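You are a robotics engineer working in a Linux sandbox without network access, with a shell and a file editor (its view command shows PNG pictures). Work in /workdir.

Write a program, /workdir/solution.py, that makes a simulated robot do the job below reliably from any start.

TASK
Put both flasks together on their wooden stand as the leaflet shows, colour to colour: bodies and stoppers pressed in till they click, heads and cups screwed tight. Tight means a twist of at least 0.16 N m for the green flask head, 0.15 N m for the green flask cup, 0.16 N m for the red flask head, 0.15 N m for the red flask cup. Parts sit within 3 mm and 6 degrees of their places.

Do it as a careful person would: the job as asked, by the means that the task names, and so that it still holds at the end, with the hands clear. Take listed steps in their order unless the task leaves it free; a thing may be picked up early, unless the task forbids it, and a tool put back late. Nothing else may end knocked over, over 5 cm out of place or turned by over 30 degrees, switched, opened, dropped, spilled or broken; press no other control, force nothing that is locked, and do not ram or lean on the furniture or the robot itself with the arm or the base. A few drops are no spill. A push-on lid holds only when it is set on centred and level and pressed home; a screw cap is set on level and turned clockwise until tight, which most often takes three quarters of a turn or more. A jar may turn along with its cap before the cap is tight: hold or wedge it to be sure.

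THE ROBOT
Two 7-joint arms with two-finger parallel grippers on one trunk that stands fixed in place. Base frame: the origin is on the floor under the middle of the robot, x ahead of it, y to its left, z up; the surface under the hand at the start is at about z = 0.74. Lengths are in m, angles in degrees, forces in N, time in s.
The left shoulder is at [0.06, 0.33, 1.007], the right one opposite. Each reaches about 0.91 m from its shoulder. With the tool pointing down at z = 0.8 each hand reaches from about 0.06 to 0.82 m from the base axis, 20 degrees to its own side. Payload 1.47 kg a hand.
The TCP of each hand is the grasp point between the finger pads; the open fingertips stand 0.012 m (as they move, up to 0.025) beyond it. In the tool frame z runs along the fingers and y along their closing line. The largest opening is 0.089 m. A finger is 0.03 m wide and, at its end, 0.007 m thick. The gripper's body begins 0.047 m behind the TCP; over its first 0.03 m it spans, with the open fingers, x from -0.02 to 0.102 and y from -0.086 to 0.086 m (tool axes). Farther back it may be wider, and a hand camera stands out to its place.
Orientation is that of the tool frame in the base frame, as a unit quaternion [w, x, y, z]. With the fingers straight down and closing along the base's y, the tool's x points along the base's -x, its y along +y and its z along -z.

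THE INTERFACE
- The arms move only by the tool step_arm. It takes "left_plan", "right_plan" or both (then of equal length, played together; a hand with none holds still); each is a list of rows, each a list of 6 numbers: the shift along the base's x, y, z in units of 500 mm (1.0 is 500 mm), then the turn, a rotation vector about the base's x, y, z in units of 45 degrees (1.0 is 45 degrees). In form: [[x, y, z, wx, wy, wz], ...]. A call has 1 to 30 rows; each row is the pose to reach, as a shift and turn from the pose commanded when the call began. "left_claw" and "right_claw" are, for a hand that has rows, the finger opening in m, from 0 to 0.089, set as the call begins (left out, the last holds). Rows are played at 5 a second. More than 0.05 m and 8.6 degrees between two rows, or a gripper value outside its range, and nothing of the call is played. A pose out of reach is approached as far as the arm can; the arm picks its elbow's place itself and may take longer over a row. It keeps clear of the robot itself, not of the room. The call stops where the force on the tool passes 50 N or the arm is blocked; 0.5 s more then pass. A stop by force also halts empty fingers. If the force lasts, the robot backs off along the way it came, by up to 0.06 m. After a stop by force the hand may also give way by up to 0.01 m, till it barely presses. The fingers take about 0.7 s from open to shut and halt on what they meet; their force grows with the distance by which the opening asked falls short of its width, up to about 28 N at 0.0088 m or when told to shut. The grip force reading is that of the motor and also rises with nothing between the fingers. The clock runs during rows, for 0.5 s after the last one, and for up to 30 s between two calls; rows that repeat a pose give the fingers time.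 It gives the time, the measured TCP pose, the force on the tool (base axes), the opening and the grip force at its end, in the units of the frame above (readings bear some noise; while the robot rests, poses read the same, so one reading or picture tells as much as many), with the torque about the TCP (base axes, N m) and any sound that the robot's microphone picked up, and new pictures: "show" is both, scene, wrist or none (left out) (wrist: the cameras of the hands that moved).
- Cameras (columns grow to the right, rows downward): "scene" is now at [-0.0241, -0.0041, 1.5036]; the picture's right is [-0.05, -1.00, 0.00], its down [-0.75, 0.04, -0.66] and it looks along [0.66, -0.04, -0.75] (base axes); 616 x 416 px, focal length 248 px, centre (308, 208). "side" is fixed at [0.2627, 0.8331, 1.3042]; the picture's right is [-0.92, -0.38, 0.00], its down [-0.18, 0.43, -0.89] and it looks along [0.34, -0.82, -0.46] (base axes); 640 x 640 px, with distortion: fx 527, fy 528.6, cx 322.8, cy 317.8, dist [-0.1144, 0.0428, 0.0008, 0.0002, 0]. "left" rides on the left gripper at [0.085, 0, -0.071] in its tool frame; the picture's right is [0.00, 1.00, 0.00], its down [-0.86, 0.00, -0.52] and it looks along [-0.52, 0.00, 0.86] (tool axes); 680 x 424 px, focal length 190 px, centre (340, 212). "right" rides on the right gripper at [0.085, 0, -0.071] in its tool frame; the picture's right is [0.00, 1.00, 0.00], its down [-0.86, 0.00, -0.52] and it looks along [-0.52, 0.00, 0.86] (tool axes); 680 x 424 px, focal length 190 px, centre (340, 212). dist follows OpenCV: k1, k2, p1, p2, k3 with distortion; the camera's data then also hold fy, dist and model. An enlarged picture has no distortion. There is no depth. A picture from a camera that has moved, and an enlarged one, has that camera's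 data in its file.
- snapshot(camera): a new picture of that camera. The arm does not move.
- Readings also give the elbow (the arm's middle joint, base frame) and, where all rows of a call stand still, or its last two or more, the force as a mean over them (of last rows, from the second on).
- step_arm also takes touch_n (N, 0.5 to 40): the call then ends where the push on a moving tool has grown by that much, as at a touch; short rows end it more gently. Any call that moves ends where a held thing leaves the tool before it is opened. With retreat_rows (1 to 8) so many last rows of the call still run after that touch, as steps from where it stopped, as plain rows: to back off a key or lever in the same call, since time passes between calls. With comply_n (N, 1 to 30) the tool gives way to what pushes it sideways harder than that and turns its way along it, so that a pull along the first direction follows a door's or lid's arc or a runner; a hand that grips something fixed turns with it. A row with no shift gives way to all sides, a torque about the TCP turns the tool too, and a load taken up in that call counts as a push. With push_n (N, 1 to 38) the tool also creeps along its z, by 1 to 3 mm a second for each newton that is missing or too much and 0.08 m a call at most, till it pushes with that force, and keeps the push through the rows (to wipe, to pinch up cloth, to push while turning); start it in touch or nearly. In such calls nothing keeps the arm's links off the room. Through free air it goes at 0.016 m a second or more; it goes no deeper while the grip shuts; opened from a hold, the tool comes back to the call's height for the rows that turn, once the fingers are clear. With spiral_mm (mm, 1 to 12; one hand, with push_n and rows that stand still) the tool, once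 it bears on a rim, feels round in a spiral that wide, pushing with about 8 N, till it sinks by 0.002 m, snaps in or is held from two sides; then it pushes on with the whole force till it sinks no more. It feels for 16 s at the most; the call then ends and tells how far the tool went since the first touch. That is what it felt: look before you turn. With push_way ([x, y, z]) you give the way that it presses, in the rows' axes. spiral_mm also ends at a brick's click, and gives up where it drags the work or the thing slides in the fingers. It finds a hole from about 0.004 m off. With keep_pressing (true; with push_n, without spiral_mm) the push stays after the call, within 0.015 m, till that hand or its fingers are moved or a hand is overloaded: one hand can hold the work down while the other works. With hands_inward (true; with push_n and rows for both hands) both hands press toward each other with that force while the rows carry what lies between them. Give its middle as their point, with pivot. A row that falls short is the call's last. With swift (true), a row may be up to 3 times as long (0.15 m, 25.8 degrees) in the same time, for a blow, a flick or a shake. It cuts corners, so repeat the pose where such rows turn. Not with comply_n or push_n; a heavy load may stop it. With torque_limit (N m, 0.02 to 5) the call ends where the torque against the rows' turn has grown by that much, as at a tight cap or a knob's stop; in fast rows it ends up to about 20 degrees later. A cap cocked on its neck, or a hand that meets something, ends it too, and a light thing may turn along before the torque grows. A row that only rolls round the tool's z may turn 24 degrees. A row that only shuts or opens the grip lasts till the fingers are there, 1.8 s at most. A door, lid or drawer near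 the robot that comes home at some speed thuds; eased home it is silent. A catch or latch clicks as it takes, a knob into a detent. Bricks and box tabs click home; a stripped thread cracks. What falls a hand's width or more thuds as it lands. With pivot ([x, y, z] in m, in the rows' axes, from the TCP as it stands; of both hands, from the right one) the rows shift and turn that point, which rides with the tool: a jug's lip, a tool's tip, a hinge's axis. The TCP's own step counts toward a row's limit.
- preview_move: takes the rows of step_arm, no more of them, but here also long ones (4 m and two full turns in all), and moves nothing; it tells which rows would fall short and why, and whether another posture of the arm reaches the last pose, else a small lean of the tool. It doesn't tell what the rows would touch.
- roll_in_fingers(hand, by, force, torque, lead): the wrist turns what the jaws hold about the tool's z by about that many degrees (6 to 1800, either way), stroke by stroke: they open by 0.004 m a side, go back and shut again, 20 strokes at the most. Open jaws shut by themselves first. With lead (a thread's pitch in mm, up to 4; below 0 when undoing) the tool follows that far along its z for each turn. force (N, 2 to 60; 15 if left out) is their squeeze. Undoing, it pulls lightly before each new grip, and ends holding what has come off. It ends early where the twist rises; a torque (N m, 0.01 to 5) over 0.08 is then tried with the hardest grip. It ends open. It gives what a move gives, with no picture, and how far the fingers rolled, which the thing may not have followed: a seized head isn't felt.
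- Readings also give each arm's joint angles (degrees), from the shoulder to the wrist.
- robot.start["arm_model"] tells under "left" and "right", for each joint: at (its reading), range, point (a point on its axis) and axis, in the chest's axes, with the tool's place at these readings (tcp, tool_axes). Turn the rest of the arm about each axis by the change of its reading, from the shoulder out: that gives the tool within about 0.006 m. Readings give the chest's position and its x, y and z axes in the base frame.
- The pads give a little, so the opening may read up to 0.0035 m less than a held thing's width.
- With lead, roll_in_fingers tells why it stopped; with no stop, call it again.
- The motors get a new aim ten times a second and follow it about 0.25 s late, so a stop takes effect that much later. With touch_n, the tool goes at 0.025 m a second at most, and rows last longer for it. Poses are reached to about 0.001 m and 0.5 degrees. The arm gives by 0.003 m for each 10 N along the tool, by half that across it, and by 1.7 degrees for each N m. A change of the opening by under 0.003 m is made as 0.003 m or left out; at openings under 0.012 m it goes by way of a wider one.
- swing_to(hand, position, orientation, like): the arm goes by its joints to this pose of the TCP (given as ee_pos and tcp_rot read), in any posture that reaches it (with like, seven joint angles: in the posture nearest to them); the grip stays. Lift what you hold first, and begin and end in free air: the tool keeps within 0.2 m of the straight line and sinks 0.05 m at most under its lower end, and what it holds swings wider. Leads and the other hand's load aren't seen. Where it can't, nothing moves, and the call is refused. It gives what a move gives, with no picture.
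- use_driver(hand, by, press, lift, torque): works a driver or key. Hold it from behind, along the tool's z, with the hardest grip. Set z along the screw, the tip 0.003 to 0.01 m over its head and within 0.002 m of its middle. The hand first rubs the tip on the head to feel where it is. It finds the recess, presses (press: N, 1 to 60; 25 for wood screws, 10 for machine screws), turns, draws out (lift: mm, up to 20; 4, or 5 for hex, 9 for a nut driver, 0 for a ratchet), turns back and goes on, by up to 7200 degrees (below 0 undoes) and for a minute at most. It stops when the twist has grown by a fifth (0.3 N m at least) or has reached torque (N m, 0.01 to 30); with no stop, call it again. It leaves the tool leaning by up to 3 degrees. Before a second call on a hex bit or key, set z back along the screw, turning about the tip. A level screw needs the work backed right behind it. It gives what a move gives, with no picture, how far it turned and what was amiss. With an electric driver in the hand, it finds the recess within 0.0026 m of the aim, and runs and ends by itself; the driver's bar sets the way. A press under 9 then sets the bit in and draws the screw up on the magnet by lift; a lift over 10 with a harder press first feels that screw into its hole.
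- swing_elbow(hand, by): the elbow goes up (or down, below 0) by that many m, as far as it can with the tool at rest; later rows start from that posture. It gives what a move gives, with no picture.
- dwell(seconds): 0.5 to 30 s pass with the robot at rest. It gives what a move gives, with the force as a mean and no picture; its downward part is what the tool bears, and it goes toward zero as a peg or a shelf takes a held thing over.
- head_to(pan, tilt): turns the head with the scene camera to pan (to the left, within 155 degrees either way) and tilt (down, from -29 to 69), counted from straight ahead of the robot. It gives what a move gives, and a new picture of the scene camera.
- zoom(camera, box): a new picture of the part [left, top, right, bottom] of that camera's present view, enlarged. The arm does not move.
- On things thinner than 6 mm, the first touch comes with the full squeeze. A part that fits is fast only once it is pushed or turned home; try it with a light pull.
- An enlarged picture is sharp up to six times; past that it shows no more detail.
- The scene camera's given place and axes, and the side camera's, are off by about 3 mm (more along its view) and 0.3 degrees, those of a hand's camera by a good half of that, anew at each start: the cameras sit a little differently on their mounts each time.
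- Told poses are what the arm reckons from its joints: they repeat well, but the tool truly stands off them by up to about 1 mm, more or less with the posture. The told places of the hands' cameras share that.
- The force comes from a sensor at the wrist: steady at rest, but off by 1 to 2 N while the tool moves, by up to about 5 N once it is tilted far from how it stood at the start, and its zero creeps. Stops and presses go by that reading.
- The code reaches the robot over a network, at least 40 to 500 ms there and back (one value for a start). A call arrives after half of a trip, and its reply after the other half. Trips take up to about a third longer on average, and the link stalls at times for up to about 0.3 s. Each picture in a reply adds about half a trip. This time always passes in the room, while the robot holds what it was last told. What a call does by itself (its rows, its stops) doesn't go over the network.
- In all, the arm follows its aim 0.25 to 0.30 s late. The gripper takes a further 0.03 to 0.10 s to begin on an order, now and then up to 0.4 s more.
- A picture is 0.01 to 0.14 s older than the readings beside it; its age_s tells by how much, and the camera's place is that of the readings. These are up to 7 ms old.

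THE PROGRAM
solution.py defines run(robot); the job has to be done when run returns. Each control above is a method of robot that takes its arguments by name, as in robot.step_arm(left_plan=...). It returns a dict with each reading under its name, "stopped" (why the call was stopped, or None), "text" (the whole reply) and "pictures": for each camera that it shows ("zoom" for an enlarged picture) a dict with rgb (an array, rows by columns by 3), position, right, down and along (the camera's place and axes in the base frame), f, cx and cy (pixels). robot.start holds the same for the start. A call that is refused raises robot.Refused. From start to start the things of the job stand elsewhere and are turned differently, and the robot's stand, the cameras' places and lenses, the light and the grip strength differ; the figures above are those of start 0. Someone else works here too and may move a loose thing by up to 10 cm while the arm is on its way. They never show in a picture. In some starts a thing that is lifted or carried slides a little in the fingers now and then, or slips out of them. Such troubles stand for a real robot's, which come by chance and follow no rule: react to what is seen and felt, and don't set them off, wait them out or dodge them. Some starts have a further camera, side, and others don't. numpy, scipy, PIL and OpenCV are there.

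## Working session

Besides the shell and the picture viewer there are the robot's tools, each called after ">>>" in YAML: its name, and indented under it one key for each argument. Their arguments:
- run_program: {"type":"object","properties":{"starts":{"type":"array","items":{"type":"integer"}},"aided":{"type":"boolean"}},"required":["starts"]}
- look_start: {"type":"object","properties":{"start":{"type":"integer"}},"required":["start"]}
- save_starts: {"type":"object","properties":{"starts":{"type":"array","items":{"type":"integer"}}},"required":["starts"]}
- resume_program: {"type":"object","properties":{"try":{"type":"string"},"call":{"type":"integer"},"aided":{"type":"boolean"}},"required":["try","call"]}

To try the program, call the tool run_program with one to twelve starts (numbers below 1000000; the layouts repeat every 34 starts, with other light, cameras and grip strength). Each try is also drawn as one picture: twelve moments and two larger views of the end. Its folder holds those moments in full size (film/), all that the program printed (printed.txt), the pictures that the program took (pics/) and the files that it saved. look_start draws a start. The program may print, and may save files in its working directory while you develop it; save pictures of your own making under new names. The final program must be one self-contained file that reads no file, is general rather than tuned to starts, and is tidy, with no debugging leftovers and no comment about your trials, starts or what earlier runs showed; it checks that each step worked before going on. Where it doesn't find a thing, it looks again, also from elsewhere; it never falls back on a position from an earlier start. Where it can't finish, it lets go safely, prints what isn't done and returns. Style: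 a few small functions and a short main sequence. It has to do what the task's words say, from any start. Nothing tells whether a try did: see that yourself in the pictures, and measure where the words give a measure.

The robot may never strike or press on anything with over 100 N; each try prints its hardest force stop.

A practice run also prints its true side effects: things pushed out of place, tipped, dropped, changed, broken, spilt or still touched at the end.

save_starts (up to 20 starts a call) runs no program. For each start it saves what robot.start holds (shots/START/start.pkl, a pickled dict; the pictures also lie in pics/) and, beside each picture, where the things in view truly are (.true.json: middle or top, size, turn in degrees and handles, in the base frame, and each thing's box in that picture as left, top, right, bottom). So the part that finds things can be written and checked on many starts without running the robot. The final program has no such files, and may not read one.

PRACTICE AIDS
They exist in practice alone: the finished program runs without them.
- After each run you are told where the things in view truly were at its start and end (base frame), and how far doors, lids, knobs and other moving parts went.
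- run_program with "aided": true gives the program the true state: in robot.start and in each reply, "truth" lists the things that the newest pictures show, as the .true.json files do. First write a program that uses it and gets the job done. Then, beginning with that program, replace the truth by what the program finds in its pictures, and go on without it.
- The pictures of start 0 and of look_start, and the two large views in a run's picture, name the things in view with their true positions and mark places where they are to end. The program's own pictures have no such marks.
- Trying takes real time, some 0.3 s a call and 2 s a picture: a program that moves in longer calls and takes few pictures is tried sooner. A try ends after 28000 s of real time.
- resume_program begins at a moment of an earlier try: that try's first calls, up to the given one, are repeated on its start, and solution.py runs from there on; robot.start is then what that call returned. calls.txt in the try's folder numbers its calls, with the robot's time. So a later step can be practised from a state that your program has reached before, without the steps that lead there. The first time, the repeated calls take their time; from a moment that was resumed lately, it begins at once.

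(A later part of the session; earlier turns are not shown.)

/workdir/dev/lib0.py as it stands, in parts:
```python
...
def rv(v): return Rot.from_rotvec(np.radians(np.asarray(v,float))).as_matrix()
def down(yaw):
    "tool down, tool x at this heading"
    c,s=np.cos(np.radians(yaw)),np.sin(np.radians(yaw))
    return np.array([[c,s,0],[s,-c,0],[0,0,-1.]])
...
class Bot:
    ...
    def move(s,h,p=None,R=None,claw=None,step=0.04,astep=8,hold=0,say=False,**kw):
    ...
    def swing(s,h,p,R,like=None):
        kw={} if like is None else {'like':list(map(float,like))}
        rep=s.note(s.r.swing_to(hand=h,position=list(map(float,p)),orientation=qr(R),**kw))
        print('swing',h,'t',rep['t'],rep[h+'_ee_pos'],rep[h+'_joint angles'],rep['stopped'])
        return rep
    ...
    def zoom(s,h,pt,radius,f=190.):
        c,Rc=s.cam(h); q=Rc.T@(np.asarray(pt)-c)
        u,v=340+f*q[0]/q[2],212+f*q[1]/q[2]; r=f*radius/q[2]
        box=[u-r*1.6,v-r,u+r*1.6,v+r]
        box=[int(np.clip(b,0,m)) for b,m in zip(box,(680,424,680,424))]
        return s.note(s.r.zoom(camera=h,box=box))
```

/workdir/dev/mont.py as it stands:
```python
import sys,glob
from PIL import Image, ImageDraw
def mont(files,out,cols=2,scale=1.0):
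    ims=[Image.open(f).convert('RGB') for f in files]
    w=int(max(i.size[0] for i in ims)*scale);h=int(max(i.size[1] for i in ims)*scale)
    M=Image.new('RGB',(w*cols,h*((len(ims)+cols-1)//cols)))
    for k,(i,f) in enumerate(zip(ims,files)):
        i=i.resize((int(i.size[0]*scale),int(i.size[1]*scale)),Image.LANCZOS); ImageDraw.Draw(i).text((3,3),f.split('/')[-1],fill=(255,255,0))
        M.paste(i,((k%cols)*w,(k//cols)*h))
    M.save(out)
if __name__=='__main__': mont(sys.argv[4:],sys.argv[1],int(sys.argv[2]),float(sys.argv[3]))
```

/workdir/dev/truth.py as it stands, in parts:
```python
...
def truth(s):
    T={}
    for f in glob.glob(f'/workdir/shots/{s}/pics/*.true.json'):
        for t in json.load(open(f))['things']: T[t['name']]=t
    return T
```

View /workdir/pics/m.png

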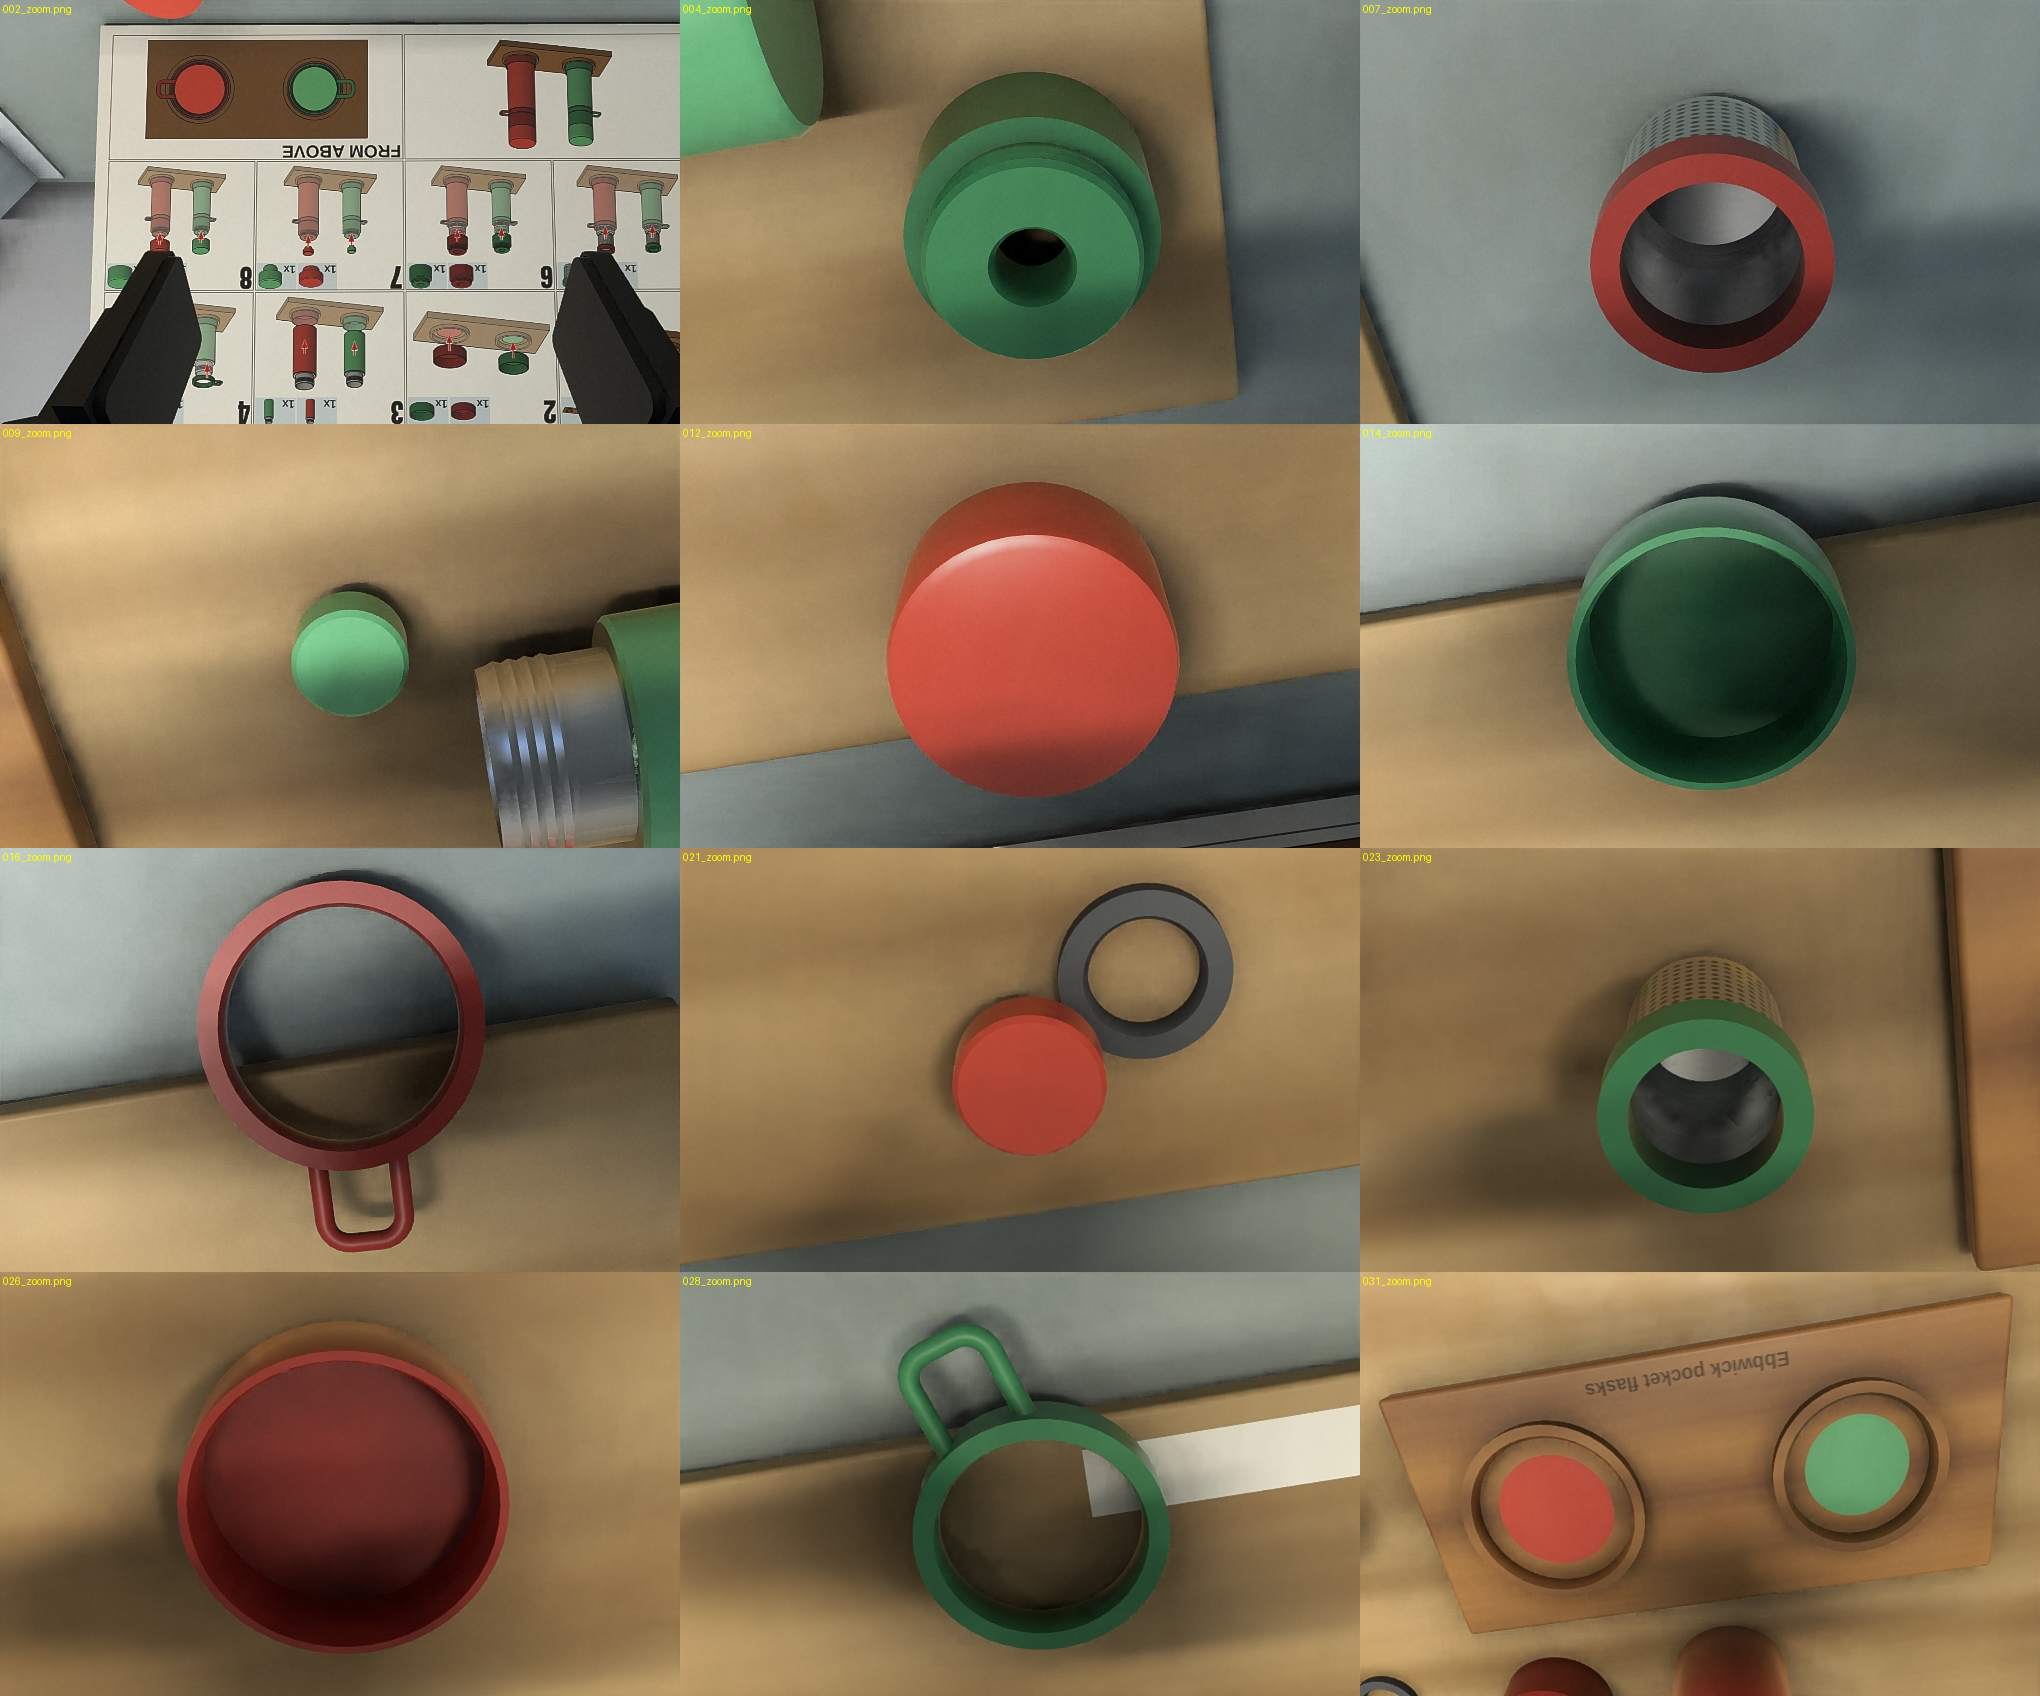

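```bash
cd /workdir; cat >> dev/lib0.py <<'E'

class Kin:
    def __init__(s,start,h):
        m=start['arm_model'][h]; C=np.array(start['chest axes']).T; o=np.array(start['chest position'])
        s.at=np.radians(m['at']); s.lim=np.radians(m['range'])
        s.pt=np.array(m['point'])@C.T+o; s.ax=np.array(m['axis'])@C.T; s.ax/=np.linalg.norm(s.ax,axis=1)[:,None]
        s.tcp=C@m['tcp']+o; s.R=Rot.from_matrix(C@np.array(m['tool_axes']).T).as_matrix()
    def fk(s,q):
        R=np.eye(3);t=np.zeros(3);P=[];A=[]
        for p,a,d in zip(s.pt,s.ax,q-s.at):
            P.append(R@p+t);A.append(R@a)
            r=Rot.from_rotvec(a*d).as_matrix(); t=t+R@(p-r@p); R=R@r
        return R@s.tcp+t,R@s.R,np.array(P),np.array(A)
    def ik(s,p,R,q0,pref=None,it=100):
        q=q0.copy(); pref=q0 if pref is None else pref
        for i in range(it):
            x,Q,P,A=s.fk(q); e=np.r_[p-x,0.2*Rot.from_matrix(R@Q.T).as_rotvec()]
            J=np.r_[np.cross(A,x-P).T,0.2*A.T]
            Ji=J.T@np.linalg.inv(J@J.T+1e-4*np.eye(6))
            d=Ji@e+(np.eye(7)-Ji@J)@(pref-q)*(0.2 if i<it-15 else 0)
            d*=min(1,0.3/np.abs(d).max()); q=np.clip(q+d,s.lim[:,0]+0.05,s.lim[:,1]-0.05)
        return q,np.linalg.norm(e)
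def tool(z,x):
    z=np.array(z,float);z/=np.linalg.norm(z);x=np.array(x,float);x-=z*(x@z);x/=np.linalg.norm(x)
    return np.array([x,np.cross(z,x),z]).T
E
python3 - <<'E'
import sys; sys.path.insert(0,'dev')
from lib0 import *
st=pickle.load(open('shots/0/start.pkl','rb'))
np.set_printoptions(precision=4,suppress=True,linewidth=150)
for h in ('left','right'):
    k=Kin(st,h); x,R,P,A=k.fk(np.zeros(7)); print(x);print(R);print(P);print(A)
k=Kin(st,'right')
for p,R in [([0.5,-0.15,0.95],tool([0,1,0],[0,0,1])),([0.55,-0.1,0.95],tool([1,1,0],[0,0,1])),([0.6,0.1,0.82],tool([1,0,0],[0,0,1])),([0.6,0.1,0.82],tool([1,0,-1],[0,0,1])),([0.6,0.1,0.82],tool([1,0,-1],[0,0,-1])),([0.6,-0.1,0.82],tool([1,0,0],[0,0,1])),([0.6,-0.1,0.82],tool([1,1,0],[0,0,1]))]:
    for q0 in ([0,0,0,90,0,90,0],[0,0,0,90,90,90,0],[0,0,0,90,-90,90,0],[0,30,0,60,0,-60,0]):
        q,e=k.ik(np.array(p),R,np.radians(q0)); print(p,np.degrees(q).round(),round(e,4),k.fk(q)[2][3])
E
```

```text
[-0.0412  0.3301  1.8892]
[[-1.     -0.0001 -0.0001]
 [ 0.0001 -1.     -0.0001]
 [-0.0001 -0.0001  1.    ]]
[[ 0.0599  0.3301  1.0069]
 [ 0.0599  0.3301  1.0069]
 [ 0.0599  0.3301  1.2999]
 [ 0.1124  0.3301  1.2999]
 [ 0.0348  0.3301  1.6425]
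 [ 0.0348  0.3301  1.6425]
 [-0.0412  0.3301  1.7394]]
[[ 0.      0.     -1.    ]
 [ 0.0001  1.      0.    ]
 [ 0.      0.     -1.    ]
 [ 0.0001  1.     -0.    ]
 [ 0.0001 -0.     -1.    ]
 [ 0.      1.      0.0001]
 [ 0.0001  0.0001 -1.    ]]
[-0.0412 -0.3301  1.8893]
[[-1.      0.      0.0002]
 [-0.     -1.     -0.    ]
 [ 0.0002 -0.      1.    ]]
[[ 0.0599 -0.3299  1.0069]
 [ 0.0599 -0.3299  1.0069]
 [ 0.0599 -0.3299  1.2999]
 [ 0.1124 -0.3299  1.2999]
 [ 0.0348 -0.33    1.6425]
 [ 0.0348 -0.33    1.6425]
 [-0.0412 -0.33    1.7395]]
[[ 0.      0.      1.    ]
 [ 0.0001  1.      0.    ]
 [ 0.      0.      1.    ]
 [-0.      1.      0.    ]
 [-0.     -0.0001  1.    ]
 [ 0.0001  1.      0.0001]
 [ 0.0002 -0.      1.    ]]
[0.5, -0.15, 0.95] [ -16.   21.    7.  126.   81.   93. -147.] 0.0 [ 0.211  -0.3662  1.2608]
[0.5, -0.15, 0.95] [  -8.   21.   -2.  126.   82.   96. -148.] 0.0 [ 0.2133 -0.3526  1.261 ]
[0.5, -0.15, 0.95] [  64.  115.  -84.  130. -133.  153.  -64.] 0.0008 [ 0.2229 -0.117   0.8776]
[0.5, -0.15, 0.95] [ -9.  50.   1. 104. -98. -92.  26.] 0.0036 [ 0.3148 -0.3702  1.1553]
[0.55, -0.1, 0.95] [ 122.  -81. -109.  149.  -27.  -49.  -67.] 0.0 [ 0.2587 -0.5494  1.0367]
[0.55, -0.1, 0.95] [  12.    6.    1.  147.  145.   67. -165.] 0.0 [ 0.1416 -0.3114  1.2926]
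[0.55, -0.1, 0.95] [-18.  41.  28. 141. -39. -77. -13.] 0.0 [ 0.283  -0.3749  1.1987]
[0.55, -0.1, 0.95] [  7.  37.   3. 139. -36. -85.   1.] 0.0 [ 0.2762 -0.3019  1.2095]
[0.6, 0.1, 0.82] [  42.   52.   14.  101. -130.   80.  151.] 0.0 [ 0.2474 -0.1464  1.1476]
[0.6, 0.1, 0.82] [  75.   41.  -19.  125.  172.   61. -172.] 0.3272 [ 0.1368 -0.1137  1.1965]
[0.6, 0.1, 0.82] [  26.   57.   33.  102. -141.   90.  144.] 0.0 [ 0.2907 -0.1865  1.1284]
[0.6, 0.1, 0.82] [ 46.  85.  22.  62.  45. -82. -39.] 0.0 [ 0.2502 -0.102   0.9852]
[0.6, 0.1, 0.82] [ 45.  39.  -2.  96. -74.  29. 106.] 0.0 [ 0.2219 -0.1714  1.1999]
[0.6, 0.1, 0.82] [ 96.  69. -62.  99.  52.  17.  23.] 0.0 [ 0.0763 -0.044   1.0882]
[0.6, 0.1, 0.82] [ 22.  43.  28.  95. -90.  44. 109.] 0.0 [ 0.2682 -0.22    1.1889]
[0.6, 0.1, 0.82] [ 33.  72.  49.  57.  81. -66. -85.] 0.0 [ 0.2799 -0.1375  1.0635]
[0.6, 0.1, 0.82] [103.  92. -83.  96.  85.  38. 172.] 0.0662 [ 0.0452 -0.0332  0.9879]
[0.6, 0.1, 0.82] [ 55.  64.  -3.  53. 130. -45.  85.] 0.0 [ 0.2264 -0.0966  1.0874]
[0.6, 0.1, 0.82] [ 22.  43.  28.  95. -90.  43. -71.] 0.0 [ 0.268  -0.2199  1.1891]
[0.6, 0.1, 0.82] [ 56.  90.  72.  -0.  70. -65.  61.] 0.026 [ 0.1841 -0.0599  0.9908]
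[0.6, -0.1, 0.82] [ -76. -107.  119.  129.   47.  -33.   72.] 0.0 [ 0.0373 -0.0549  0.8952]
[0.6, -0.1, 0.82] [  26.   28.   11.  144.  172.   80. -172.] 0.2359 [ 0.2204 -0.2407  1.2412]
[0.6, -0.1, 0.82] [  -3.   45.   37.  133. -157.   92.  154.] 0.0 [ 0.2966 -0.3103  1.1863]
[0.6, -0.1, 0.82] [ 29.  66.  10. 113.  33. -92.  -8.] 0.0064 [ 0.3071 -0.1812  1.0804]
[0.6, -0.1, 0.82] [  16.   36.   -6.  132.  146.   82. -170.] 0.0 [ 0.2678 -0.2759  1.213 ]
[0.6, -0.1, 0.82] [  28.   37.  -17.  133.  150.   85. -166.] 0.0 [ 0.2595 -0.2417  1.2094]
[0.6, -0.1, 0.82] [ 110. -113. -106.  112. -172.    2.   45.] 0.0655 [ 0.198  -0.5603  0.8786]
[0.6, -0.1, 0.82] [  9.  65.  -1. 114. -36. -90.   1.] 0.0 [ 0.3434 -0.2837  1.0851]
```

```bash
cd /workdir; cat > solution.py <<'E'
import sys,os,time; sys.path.insert(0,'/workdir/dev')
from lib0 import *
def run(robot):
    b=Bot(robot)
    T=lambda n: np.array(b.truth[n]['centre'])
    b.move('left',[0.5,0.25,1.04],down(90))
    b.swing('right',[0.5,-0.15,0.90],tool([0,1,0],[0,0,1]),like=[-8,21,-2,126,82,96,-148])
    for w in (0.089,0.054,0.022,0.0):
        b.move('left',[0.5,0.08,0.93],down(90),claw=w,hold=4)
        b.zoom('right',[0.5,0.08,0.98],0.085)
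    b.move('left',[0.5,0.08,0.93],down(0),claw=0.089)
    b.zoom('right',[0.5,0.08,1.02],0.13)
    b.zoom('right',[0.5,0.08,0.96],0.06)
    b.move('left',[0.5,0.08,0.93],down(-90),claw=0.089)
    b.zoom('right',[0.5,0.08,1.02],0.13)
    b.move('left',[0.5,0.25,0.95],down(90))
    for n,w,dz in [('green flask head',0.048,0.008),('large tea strainer',0.043,0.03),('green spout stopper',0.022,0.02),('red flask cup',0.054,0.02),('green flask boot',0.054,0.018)]:
        yaw=150
        b.move('left',T(n)+[0,0,0.1],down(yaw),claw=w+0.014)
        b.move('left',T(n)+[0,0,dz],down(yaw),touch_n=5)
        b.move('left',claw=0.0,hold=3,say=True)
        b.zoom('left',T(n),0.04)
        b.move('left',T(n)+[0,0,0.15])
        b.move('left',[0.5,0.02,0.985+dz],down(0))
        b.zoom('right',[0.5,0.02,0.985],0.035)
        b.move('left',[0.5,0.02,1.04],rv([-60,0,0])@down(0))
        b.zoom('right',[0.5,0.01,1.03],0.04)
        b.move('left',[0.5,0.1,1.0],down(90))
        P=np.array([t['centre'] for t in robot.start['truth'] if t['name']==n][0])
        b.move('left',P+[0,0,0.1],down(yaw))
        b.move('left',P+[0,0,dz],down(yaw),touch_n=5)
        b.move('left',claw=w+0.014,hold=3)
        b.move('left',P+[0,0,0.1],down(yaw))
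E
```

```text
(no output)
```

>>> run_program:
  starts: [0]
  aided: true

```text
start 0: the program ran to its end; ended at 129 s after 86 calls; force stops 0; side effects: none; picture: runs/007_start0/film.png
truly, at the start (base frame, m): green flask boot middle [0.475, 0.119, 0.759], turned -178.0 degrees; green carry ring middle [0.474, -0.177, 0.753], turned -163.0 degrees; small tea strainer middle [0.59, -0.255, 0.771], turned -94.0 degrees; red flask boot middle [0.549, -0.356, 0.759], turned -126.0 degrees; red carry ring middle [0.463, 0.245, 0.754], turned -3.0 degrees; large tea strainer middle [0.676, 0.391, 0.762], turned -140.0 degrees; green flask body middle [0.631, 0.175, 0.773], turned -76.0 degrees; green flask head middle [0.682, 0.271, 0.768], turned -123.0 degrees; green spout stopper middle [0.61, 0.09, 0.758], turned 104.0 degrees; green flask cup middle [0.676, -0.482, 0.764], turned 57.0 degrees; red flask body middle [0.7, -0.092, 0.82], turned -4.0 degrees; red flask head middle [0.706, -0.179, 0.768], turned -25.0 degrees; red spout stopper middle [0.706, -0.289, 0.758], turned 31.0 degrees; red flask cup middle [0.718, 0.097, 0.764], turned 119.0 degrees; flask stand middle [0.603, -0.09, 0.758], turned -90.0 degrees; flask kit board middle [0.603, -0.09, 0.747], turned -90.0 degrees
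truly, at the end (base frame, m): green flask boot middle [0.474, 0.119, 0.759], turned -177.0 degrees; green carry ring middle [0.474, -0.177, 0.753], turned -163.0 degrees; small tea strainer middle [0.59, -0.255, 0.771], turned -94.0 degrees; red flask boot middle [0.549, -0.356, 0.759], turned -126.0 degrees; red carry ring middle [0.463, 0.245, 0.754], turned -3.0 degrees; large tea strainer middle [0.676, 0.391, 0.762], turned -140.0 degrees; green flask body middle [0.615, 0.182, 0.773], turned -177.0 degrees; green flask head middle [0.682, 0.27, 0.768], turned -123.0 degrees; green spout stopper middle [0.61, 0.09, 0.758], turned 104.0 degrees; green flask cup middle [0.676, -0.482, 0.764], turned 57.0 degrees; red flask body middle [0.7, -0.092, 0.82], turned -4.0 degrees; red flask head middle [0.706, -0.179, 0.768], turned -25.0 degrees; red spout stopper middle [0.706, -0.289, 0.758], turned 31.0 degrees; red flask cup middle [0.718, 0.096, 0.764], turned 119.0 degrees; flask stand middle [0.603, -0.09, 0.758], turned -90.0 degrees; flask kit board middle [0.603, -0.09, 0.747], turned -90.0 degrees
1, -0.01] w 0.0531 27.9 stop None J [134.2, -98.0, -83.8, 122.5, -93.3, 99.6, -134.1]
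t: 114.5
left_ee_pos: [0.4747, 0.1189, 0.777]
left_tcp_rot: [-0.002, 0.261, 0.965, 0.0]
left_ft_force: [-0.1, 0.0, 0.1]
left_mean force: [0.11, 0.04, 0.21]
left_ft_torque: [-0.02, -0.01, -0.01]
left_gripper_width: 0.0531
left_finger_force: 27.9
left_joint angles: [134.2, -98.0, -83.8, 122.5, -93.3, 99.6, -134.1]
left_elbow: [0.3, 0.5021, 0.9721]
right_ee_pos: [0.5001, -0.15, 0.9001]
right_tcp_rot: [-0.5, 0.5, 0.5, 0.5]
right_ft_force: [0.3, -1.1, 0.4]
right_mean force: [0.21, -1.16, 0.36]
right_ft_torque: [-0.05, 0.02, 0.05]
right_gripper_width: 0.089
right_finger_force: 0.0
right_joint angles: [-14.5, 29.0, 5.6, 124.4, 80.3, 92.0, -153.2]
right_elbow: [0.243, -0.372, 1.2379]
left joints allow a turn about the tool's z of: [40.0, -310.0]
chest position: [-0.0001, 0.0001, 1.0069]
chest axes: [[1.0, 0.0, 0.0], [0.0, 1.0, 0.0], [0.0, 0.0, 1.0]]
head pan, tilt: [-3.1, 48.9]
left t 116.2 -> [0.4752 0.118  0.909 ] err mm [0.2 0.  0. ] deg 0.11 F [0.2, -0.4, 0.0] T [0.07, 0.02, 0.0] w 0.0531 28.1 stop None J [138.9, -89.1, -68.3, 116.0, -79.0, 109.1, -133.2]
left t 118.3 -> [0.4832 0.0883 0.9366] err mm [-16.8  68.3 -66.4] deg 105.28 F [0.1, 0.1, -0.2] T [-0.01, 0.02, -0.01] w 0.0531 28.5 stop None J [151.8, -97.5, -58.2, 108.9, -86.9, 122.7, -175.4]
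left t 119.4 -> [0.483  0.0888 0.937 ] err mm [ -17.    68.8 -103. ] deg 116.66 F [-0.1, 0.1, -0.2] T [-0.02, -0.01, -0.01] w 0.0531 27.3 stop None J [151.7, -97.5, -58.1, 108.9, -86.9, 122.7, -175.4]
left t 120.5 -> [0.483  0.0888 0.937 ] err mm [-17.  -11.2 -63. ] deg 15.28 F [0.1, -0.1, -0.3] T [0.01, 0.01, -0.01] w 0.0531 27.8 stop None J [151.7, -97.5, -58.1, 108.9, -86.9, 122.7, -175.4]
left t 122.4 -> [0.4749 0.1186 0.8583] err mm [-0.1 -0.4 -0.7] deg 0.45 F [0.2, -0.1, -0.7] T [0.01, 0.03, -0.01] w 0.0531 27.8 stop None J [137.2, -95.7, -72.4, 120.0, -86.1, 107.7, -133.3]
left t 126.3 -> [0.4745 0.1193 0.778 ] err mm [-0.5  0.3  1. ] deg 0.31 F [0.2, -0.1, 0.1] T [0.01, 0.03, 0.0] w 0.0531 27.6 stop None J [134.0, -96.7, -84.3, 122.8, -92.7, 98.5, -133.6]
left t 128.0 -> [0.4744 0.1193 0.7781] err mm [-0.1  0.   0.1] deg 0.00 F [0.2, -0.1, 0.1] T [0.02, 0.04, 0.0] w 0.0685 0.0 stop None J [134.0, -96.7, -84.3, 122.8, -92.7, 98.5, -133.6]
left t 129.3 -> [0.4749 0.1188 0.8586] err mm [-0.1 -0.2 -0.4] deg 0.26 F [0.5, 0.1, -0.1] T [-0.01, 0.07, -0.01] w 0.0685 0.0 stop None J [136.4, -92.0, -74.3, 119.9, -83.9, 104.7, -133.0]
```

```bash
cd /workdir; grep -E '^(left|right) t |^swing' runs/007_start0/printed.txt | cut -c1-260; ls runs/007_start0/pics/*zoom.png | wc -l; python3 dev/mont.py pics/m.png 3 1 $(ls runs/007_start0/pics/*zoom.png | head -9);  python3 dev/mont.py pics/m2.png 3 1 $(ls runs/007_start0/pics/*zoom.png | tail -n +8)
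```

```text
left t 4.6 -> [0.4889 0.2101 1.0392] err mm [-11.1 -39.9  -0.8] deg 22.02 F [0.2, 0.0, 0.1] T [0.01, 0.03, -0.01] w 0.089 0.0 stop None J [151.0, -98.7, -36.1, 103.7, -85.6, 144.1, -175.3]
swing right t 11.4 [0.5002, -0.1499, 0.9003] [-14.4, 28.9, 5.5, 124.4, 80.3, 92.0, -153.2] None
left t 12.3 -> [0.4887 0.2062 1.036 ] err mm [-11.3 126.2 106. ] deg 21.60 F [0.4, -0.2, 0.2] T [0.02, 0.05, 0.0] w 0.089 0.1 stop None J [157.1, -102.7, -30.6, 103.9, -91.2, 150.3, -175.3]
left t 13.9 -> [0.4881 0.2024 1.0325] err mm [-11.9 122.4 102.5] deg 21.10 F [0.2, 0.2, 0.0] T [-0.04, 0.04, 0.0] w 0.0541 0.1 stop None J [157.2, -103.1, -31.2, 104.4, -91.2, 149.9, -175.4]
left t 15.6 -> [0.4868 0.1986 1.0282] err mm [-13.2 118.6  98.2] deg 20.63 F [-0.1, -0.1, 0.1] T [0.02, -0.01, 0.0] w 0.0221 0.0 stop None J [158.8, -104.3, -30.1, 104.6, -92.3, 151.2, -175.3]
left t 17.2 -> [0.4868 0.1966 1.0267] err mm [-13.2 116.6  96.7] deg 20.63 F [0.1, -0.2, 0.1] T [0.04, 0.02, 0.0] w 0.0 22.6 stop None J [157.2, -103.5, -32.1, 104.7, -90.8, 149.2, -175.2]
left t 18.8 -> [0.4868 0.1966 1.0267] err mm [-13.2 116.6  96.7] deg 110.62 F [0.2, -0.1, 0.3] T [0.02, 0.04, 0.0] w 0.089 0.1 stop None J [157.2, -103.5, -32.1, 104.7, -90.8, 149.2, -175.2]
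left t 23.9 -> [0.4996 0.0797 0.93  ] err mm [-0.4 -0.3  0. ] deg 0.49 F [0.2, 0.1, -0.2] T [-0.01, 0.03, 0.0] w 0.089 0.1 stop None J [152.1, -94.1, -61.8, 105.1, -86.3, 118.7, -13.0]
left t 28.9 -> [0.5003 0.2247 0.9465] err mm [  0.3 -25.3  -3.5] deg 27.43 F [-0.2, 0.1, -0.6] T [0.0, -0.02, 0.0] w 0.089 0.0 stop None J [136.4, -104.0, -51.4, 114.6, -87.2, 130.7, -175.4]
left t 30.7 -> [0.6816 0.2708 0.8685] err mm [-0.4 -0.2  0.5] deg 0.21 F [0.6, -1.1, -0.3] T [0.16, 0.08, -0.01] w 0.0621 0.0 stop None J [144.0, -95.8, -65.8, 78.7, -101.1, 112.6, -170.9]
left t 35.1 -> [0.6822 0.271  0.7761] err mm [0.2 0.  0.1] deg 0.26 F [0.4, 0.2, 0.0] T [-0.04, 0.05, 0.0] w 0.0621 0.1 stop None J [139.7, -98.5, -78.2, 82.3, -100.4, 100.6, -170.0]
left t 37.0 -> [0.6821 0.2711 0.7758] err mm [-0.1  0.1 -0.3] deg 0.00 F [0.2, 0.2, 0.2] T [-0.05, 0.04, 0.0] w 0.048 27.7 stop None J [139.6, -98.5, -78.2, 82.4, -100.3, 100.5, -170.0]
left t 38.7 -> [0.6824 0.2698 0.9181] err mm [ 0.4 -0.2  0.1] deg 0.11 F [0.4, 0.0, -0.2] T [0.01, 0.07, 0.0] w 0.048 27.7 stop None J [144.7, -86.4, -69.0, 74.2, -92.5, 111.4, -171.1]
left t 39.6 -> [0.6743 0.2597 0.9212] err mm [174.3 239.7 -71.8] deg 143.89 F [0.3, -0.2, -0.1] T [0.04, 0.06, -0.01] w 0.048 27.9 stop None J [144.2, -86.3, -68.9, 76.5, -91.5, 111.5, -175.1]
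left t 40.7 -> [0.6739 0.2588 0.9208] err mm [ 173.9  238.8 -119.2] deg 148.43 F [0.0, -0.1, -0.3] T [0.02, 0.0, 0.0] w 0.048 28.3 stop None J [143.8, -85.2, -70.4, 76.6, -90.0, 110.2, -175.4]
left t 41.8 -> [0.6709 0.2564 0.922 ] err mm [170.9 156.4 -78. ] deg 52.91 F [0.1, 0.4, -0.7] T [-0.06, 0.02, -0.01] w 0.048 27.4 stop None J [143.5, -85.2, -70.2, 77.4, -89.7, 110.3, -175.3]
left t 43.0 -> [0.6821 0.2712 0.8688] err mm [0.1 0.2 0.8] deg 0.56 F [-0.3, -0.5, 0.1] T [0.06, -0.05, -0.01] w 0.048 27.4 stop None J [141.5, -90.2, -73.0, 78.7, -93.3, 106.3, -170.6]
left t 47.4 -> [0.6823 0.2704 0.776 ] err mm [ 0.3 -0.6  0. ] deg 0.15 F [0.3, -0.2, 0.0] T [0.02, 0.03, 0.0] w 0.048 27.2 stop None J [139.4, -97.2, -79.7, 82.3, -98.8, 99.2, -169.6]
left t 49.1 -> [0.6823 0.2704 0.776 ] err mm [0. 0. 0.] deg 0.00 F [0.2, 0.1, -0.2] T [-0.02, 0.03, 0.0] w 0.0621 0.0 stop None J [139.4, -97.2, -79.7, 82.3, -98.8, 99.2, -169.6]
left t 50.5 -> [0.6817 0.2721 0.8671] err mm [-0.3  1.1 -0.9] deg 0.15 F [0.6, 0.0, -0.2] T [0.0, 0.1, -0.01] w 0.0621 0.2 stop None J [141.6, -90.2, -73.1, 78.9, -93.6, 106.5, -170.0]
left t 51.6 -> [0.6778 0.342  0.8647] err mm [  1.8 -49.    2.7] deg 0.16 F [0.3, -0.1, 0.1] T [0.02, 0.05, -0.01] w 0.057 0.1 stop None J [133.0, -88.2, -76.0, 81.3, -90.5, 104.0, -175.5]
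left t 52.5 -> [0.6774 0.3461 0.86  ] err mm [  1.4 -44.9  68. ] deg 0.58 F [0.3, 0.1, 0.2] T [-0.01, 0.05, -0.01] w 0.057 0.0 stop None J [132.8, -89.9, -74.9, 81.7, -92.3, 104.9, -175.3]
left t 54.6 -> [0.6774 0.3462 0.86  ] err mm [0.  0.1 0. ] deg 0.00 F [0.4, 0.0, 0.2] T [-0.01, 0.06, 0.0] w 0.0 22.2 stop None J [132.8, -89.9, -74.9, 81.7, -92.3, 104.9, -175.3]
left t 55.7 -> [0.6777 0.3483 0.8622] err mm [  1.7 -42.7 -49.8] deg 0.00 F [0.3, 0.1, 0.1] T [0.0, 0.04, 0.0] w 0.0 22.3 stop None J [132.7, -89.7, -74.8, 81.5, -92.1, 105.1, -175.5]
left t 56.6 -> [0.6776 0.3481 0.8621] err mm [ 177.6  328.1 -152.9] deg 150.57 F [0.3, 0.0, 0.1] T [0.01, 0.04, 0.0] w 0.0 22.2 stop None J [132.7, -89.7, -74.8, 81.5, -92.2, 105.1, -175.5]
left t 57.7 -> [0.6763 0.3483 0.862 ] err mm [ 176.3  328.3 -178. ] deg 154.52 F [0.5, 0.0, -0.1] T [0.01, 0.08, 0.0] w 0.0 22.2 stop None J [132.5, -89.7, -74.8, 81.8, -92.1, 105.1, -175.4]
left t 58.8 -> [0.675  0.3457 0.8631] err mm [ 175.   245.7 -136.9] deg 60.09 F [0.0, 0.0, 0.2] T [0.0, 0.0, -0.01] w 0.0 22.2 stop None J [132.4, -89.6, -74.8, 82.3, -91.9, 105.1, -175.4]
left t 59.7 -> [0.6749 0.3473 0.8636] err mm [ -1.1 -43.7   1.6] deg 0.15 F [-0.1, 0.0, 0.2] T [0.0, -0.01, 0.0] w 0.0 22.7 stop None J [131.8, -87.3, -77.3, 82.2, -89.1, 102.9, -175.6]
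left t 60.6 -> [0.6741 0.351  0.859 ] err mm [ -1.9 -40.   67. ] deg 0.61 F [0.0, 0.0, 0.2] T [0.01, -0.01, 0.0] w 0.0 22.2 stop None J [130.8, -86.4, -79.0, 82.7, -88.0, 101.3, -175.3]
left t 62.5 -> [0.6741 0.351  0.8589] err mm [ 0.   0.  -0.1] deg 0.00 F [0.1, 0.1, 0.2] T [-0.01, 0.0, 0.0] w 0.0573 0.0 stop None J [130.8, -86.4, -79.0, 82.7, -87.9, 101.3, -175.3]
left t 63.4 -> [0.6741 0.3521 0.8589] err mm [ -1.9 -38.9  -3.1] deg 0.59 F [-0.1, 0.2, 0.0] T [-0.02, -0.02, 0.0] w 0.0573 0.0 stop None J [130.9, -87.6, -77.7, 82.8, -89.3, 102.4, -175.4]
left t 66.3 -> [0.61   0.0908 0.8582] err mm [0.  0.8 0.2] deg 0.15 F [-0.1, 0.0, 0.4] T [0.01, 0.0, 0.0] w 0.0358 0.0 stop None J [153.4, -86.6, -78.9, 87.3, -87.3, 101.2, -148.6]
left t 69.6 -> [0.6096 0.0888 0.8047] err mm [-0.4 -1.2 26.7] deg 0.38 F [-0.4, -0.6, 2.6] T [-0.02, 0.0, 0.01] w 0.0365 0.1 stop stopped in row 3 (left hand): the force on the tool changed by as much as was asked; the commanded pose now lies on the row's line
left t 72.3 -> [0.6101 0.0896 0.8038] err mm [ 0.5  0.8 -0.9] deg 0.51 F [0.1, 0.2, -0.1] T [-0.03, 0.01, -0.01] w 0.0 22.3 stop None J [152.6, -90.7, -83.0, 89.0, -90.7, 97.1, -148.5]
left t 73.8 -> [0.6102 0.0902 0.9077] err mm [ 0.2  0.2 -0.3] deg 0.28 F [1.0, 0.3, -0.4] T [-0.04, 0.12, 0.0] w 0.0 22.4 stop None J [154.9, -81.2, -77.1, 83.6, -82.5, 103.6, -149.7]
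left t 75.4 -> [0.5883 0.0761 0.9267] err mm [ 88.3  56.1 -78.3] deg 120.51 F [0.2, 0.1, 0.2] T [-0.01, 0.02, 0.0] w 0.0 22.8 stop None J [156.9, -85.6, -69.4, 85.9, -86.8, 110.6, -175.3]
left t 76.5 -> [0.5884 0.0769 0.927 ] err mm [  88.4   56.9 -113. ] deg 128.98 F [0.3, 0.1, 0.3] T [-0.01, 0.03, 0.0] w 0.0 22.7 stop None J [157.2, -86.8, -68.2, 86.1, -88.1, 111.7, -175.2]
left t 77.7 -> [0.5875 0.078  0.927 ] err mm [ 87.5 -22.  -73. ] deg 30.67 F [0.3, -0.2, -0.2] T [0.04, 0.04, -0.01] w 0.0 22.8 stop None J [156.9, -86.8, -68.2, 86.4, -87.9, 111.7, -175.1]
left t 79.3 -> [0.6094 0.0905 0.8582] err mm [-0.6  0.5  0.2] deg 0.40 F [0.6, -0.1, 0.0] T [0.02, 0.08, -0.01] w 0.0 22.8 stop None J [154.8, -91.9, -73.5, 87.1, -92.8, 106.3, -149.1]
left t 83.1 -> [0.61   0.0897 0.7915] err mm [ 0.  -0.3 13.5] deg 0.40 F [0.4, -0.3, 0.5] T [0.01, 0.04, -0.01] w 0.0 22.5 stop stopped in row 3 (left hand): the force on the tool changed by as much as was asked; the commanded pose now lies on the row's line, 
left t 85.0 -> [0.6101 0.0897 0.7914] err mm [ 0.1  0.  -0.1] deg 0.00 F [0.6, -0.3, 0.1] T [0.0, 0.07, -0.01] w 0.0358 0.2 stop None J [153.1, -96.8, -78.9, 89.5, -97.0, 100.9, -149.1]
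left t 86.1 -> [0.6098 0.0907 0.8575] err mm [-0.2  0.7 -0.5] deg 0.23 F [-0.1, -0.3, -0.3] T [0.04, -0.01, 0.0] w 0.0358 0.1 stop None J [154.7, -91.6, -73.9, 87.1, -92.4, 106.0, -148.6]
left t 87.5 -> [0.7179 0.0955 0.8644] err mm [-0.1 -1.5  0.4] deg 0.42 F [0.3, -0.5, 0.7] T [0.05, 0.05, -0.02] w 0.0678 0.1 stop None J [175.7, -84.5, -78.2, 44.3, -94.9, 102.5, -169.9]
left t 91.4 -> [0.718  0.0973 0.7843] err mm [0.  0.3 0.3] deg 0.15 F [0.2, -0.2, 0.2] T [0.03, 0.03, 0.0] w 0.0678 0.1 stop None J [171.7, -92.8, -78.9, 51.4, -99.1, 96.8, -167.7]
left t 93.1 -> [0.7181 0.0977 0.784 ] err mm [ 0.1  0.4 -0.3] deg 0.00 F [0.4, -0.1, 0.0] T [0.03, 0.05, 0.0] w 0.0538 27.6 stop None J [171.7, -92.8, -79.0, 51.3, -99.1, 96.8, -167.7]
left t 94.9 -> [0.7175 0.0988 0.8967] err mm [ -0.5   1.8 -17.3] deg 0.20 F [0.4, -0.5, -0.3] T [0.06, 0.06, -0.02] w 0.0538 27.7 stop None J [175.7, -75.6, -93.2, 42.5, -77.7, 98.1, -171.0]
left t 96.2 -> [0.7049 0.095  0.9025] err mm [ 204.9   75.  -102.5] deg 141.93 F [-0.3, 0.2, 0.2] T [-0.02, -0.03, -0.01] w 0.0538 28.0 stop None J [172.5, -80.5, -79.6, 49.4, -89.4, 103.7, -175.3]
left t 97.3 -> [0.6978 0.0926 0.9062] err mm [ 197.8   72.6 -133.8] deg 141.92 F [0.7, -0.1, 0.2] T [0.05, 0.1, -0.02] w 0.0538 28.2 stop None J [167.1, -81.2, -78.6, 59.1, -89.4, 101.4, -175.3]
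left t 98.4 -> [0.6931 0.092  0.9085] err mm [193.1  -8.  -91.5] deg 47.24 F [0.0, -0.2, -0.4] T [0.03, 0.0, -0.01] w 0.0538 27.5 stop None J [166.5, -82.4, -76.2, 60.8, -91.3, 102.9, -175.0]
left t 99.6 -> [0.7178 0.0971 0.8644] err mm [-0.2  0.1  0.4] deg 0.42 F [0.4, -0.1, 0.3] T [0.01, 0.05, -0.01] w 0.0538 27.8 stop None J [175.1, -83.8, -80.1, 44.7, -92.6, 101.7, -170.1]
left t 103.5 -> [0.7181 0.097  0.7841] err mm [0.1 0.  0.1] deg 0.37 F [0.3, -0.8, 1.1] T [0.03, -0.01, 0.0] w 0.0531 28.0 stop None J [170.9, -90.7, -83.6, 52.0, -94.5, 94.3, -167.6]
left t 105.2 -> [0.7181 0.0972 0.7832] err mm [ 0.   0.2 -0.9] deg 0.49 F [0.4, -0.1, 0.2] T [0.02, 0.05, 0.01] w 0.0675 0.1 stop None J [170.9, -90.8, -83.6, 52.0, -94.5, 94.2, -167.1]
left t 106.5 -> [0.7183 0.0976 0.8641] err mm [0.3 0.6 0.1] deg 0.37 F [0.5, 0.3, 0.0] T [-0.03, 0.06, 0.0] w 0.0675 0.0 stop None J [174.0, -83.3, -81.7, 46.3, -90.7, 100.4, -169.6]
left t 108.6 -> [0.4748 0.1185 0.8593] err mm [-0.2 -0.5  0.3] deg 0.02 F [0.7, 0.0, 0.0] T [0.01, 0.1, 0.0] w 0.0675 0.0 stop None J [136.7, -92.9, -73.7, 119.8, -84.3, 105.6, -133.2]
left t 112.6 -> [0.4747 0.1189 0.7766] err mm [-0.3 -0.1 -0.4] deg 0.44 F [0.0, 0.3, 0.2] T [-0.05, 0.01, 0.0] w 0.0675 0.0 stop None J [134.2, -98.0, -83.8, 122.5, -93.3, 99.6, -134.2]
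left t 114.5 -> [0.4747 0.1189 0.777 ] err mm [0.  0.  0.4] deg 0.11 F [-0.1, 0.0, 0.1] T [-0.02, -0.01, -0.01] w 0.0531 27.9 stop None J [134.2, -98.0, -83.8, 122.5, -93.3, 99.6, -134.1]
left t 116.2 -> [0.4752 0.118  0.909 ] err mm [0.2 0.  0. ] deg 0.11 F [0.2, -0.4, 0.0] T [0.07, 0.02, 0.0] w 0.0531 28.1 stop None J [138.9, -89.1, -68.3, 116.0, -79.0, 109.1, -133.2]
left t 118.3 -> [0.4832 0.0883 0.9366] err mm [-16.8  68.3 -66.4] deg 105.28 F [0.1, 0.1, -0.2] T [-0.01, 0.02, -0.01] w 0.0531 28.5 stop None J [151.8, -97.5, -58.2, 108.9, -86.9, 122.7, -175.4]
left t 119.4 -> [0.483  0.0888 0.937 ] err mm [ -17.    68.8 -103. ] deg 116.66 F [-0.1, 0.1, -0.2] T [-0.02, -0.01, -0.01] w 0.0531 27.3 stop None J [151.7, -97.5, -58.1, 108.9, -86.9, 122.7, -175.4]
left t 120.5 -> [0.483  0.0888 0.937 ] err mm [-17.  -11.2 -63. ] deg 15.28 F [0.1, -0.1, -0.3] T [0.01, 0.01, -0.01] w 0.0531 27.8 stop None J [151.7, -97.5, -58.1, 108.9, -86.9, 122.7, -175.4]
left t 122.4 -> [0.4749 0.1186 0.8583] err mm [-0.1 -0.4 -0.7] deg 0.45 F [0.2, -0.1, -0.7] T [0.01, 0.03, -0.01] w 0.0531 27.8 stop None J [137.2, -95.7, -72.4, 120.0, -86.1, 107.7, -133.3]
left t 126.3 -> [0.4745 0.1193 0.778 ] err mm [-0.5  0.3  1. ] deg 0.31 F [0.2, -0.1, 0.1] T [0.01, 0.03, 0.0] w 0.0531 27.6 stop None J [134.0, -96.7, -84.3, 122.8, -92.7, 98.5, -133.6]
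left t 128.0 -> [0.4744 0.1193 0.7781] err mm [-0.1  0.   0.1] deg 0.00 F [0.2, -0.1, 0.1] T [0.02, 0.04, 0.0] w 0.0685 0.0 stop None J [134.0, -96.7, -84.3, 122.8, -92.7, 98.5, -133.6]
left t 129.3 -> [0.4749 0.1188 0.8586] err mm [-0.1 -0.2 -0.4] deg 0.26 F [0.5, 0.1, -0.1] T [-0.01, 0.07, -0.01] w 0.0685 0.0 stop None J [136.4, -92.0, -74.3, 119.9, -83.9, 104.7, -133.0]
22
```

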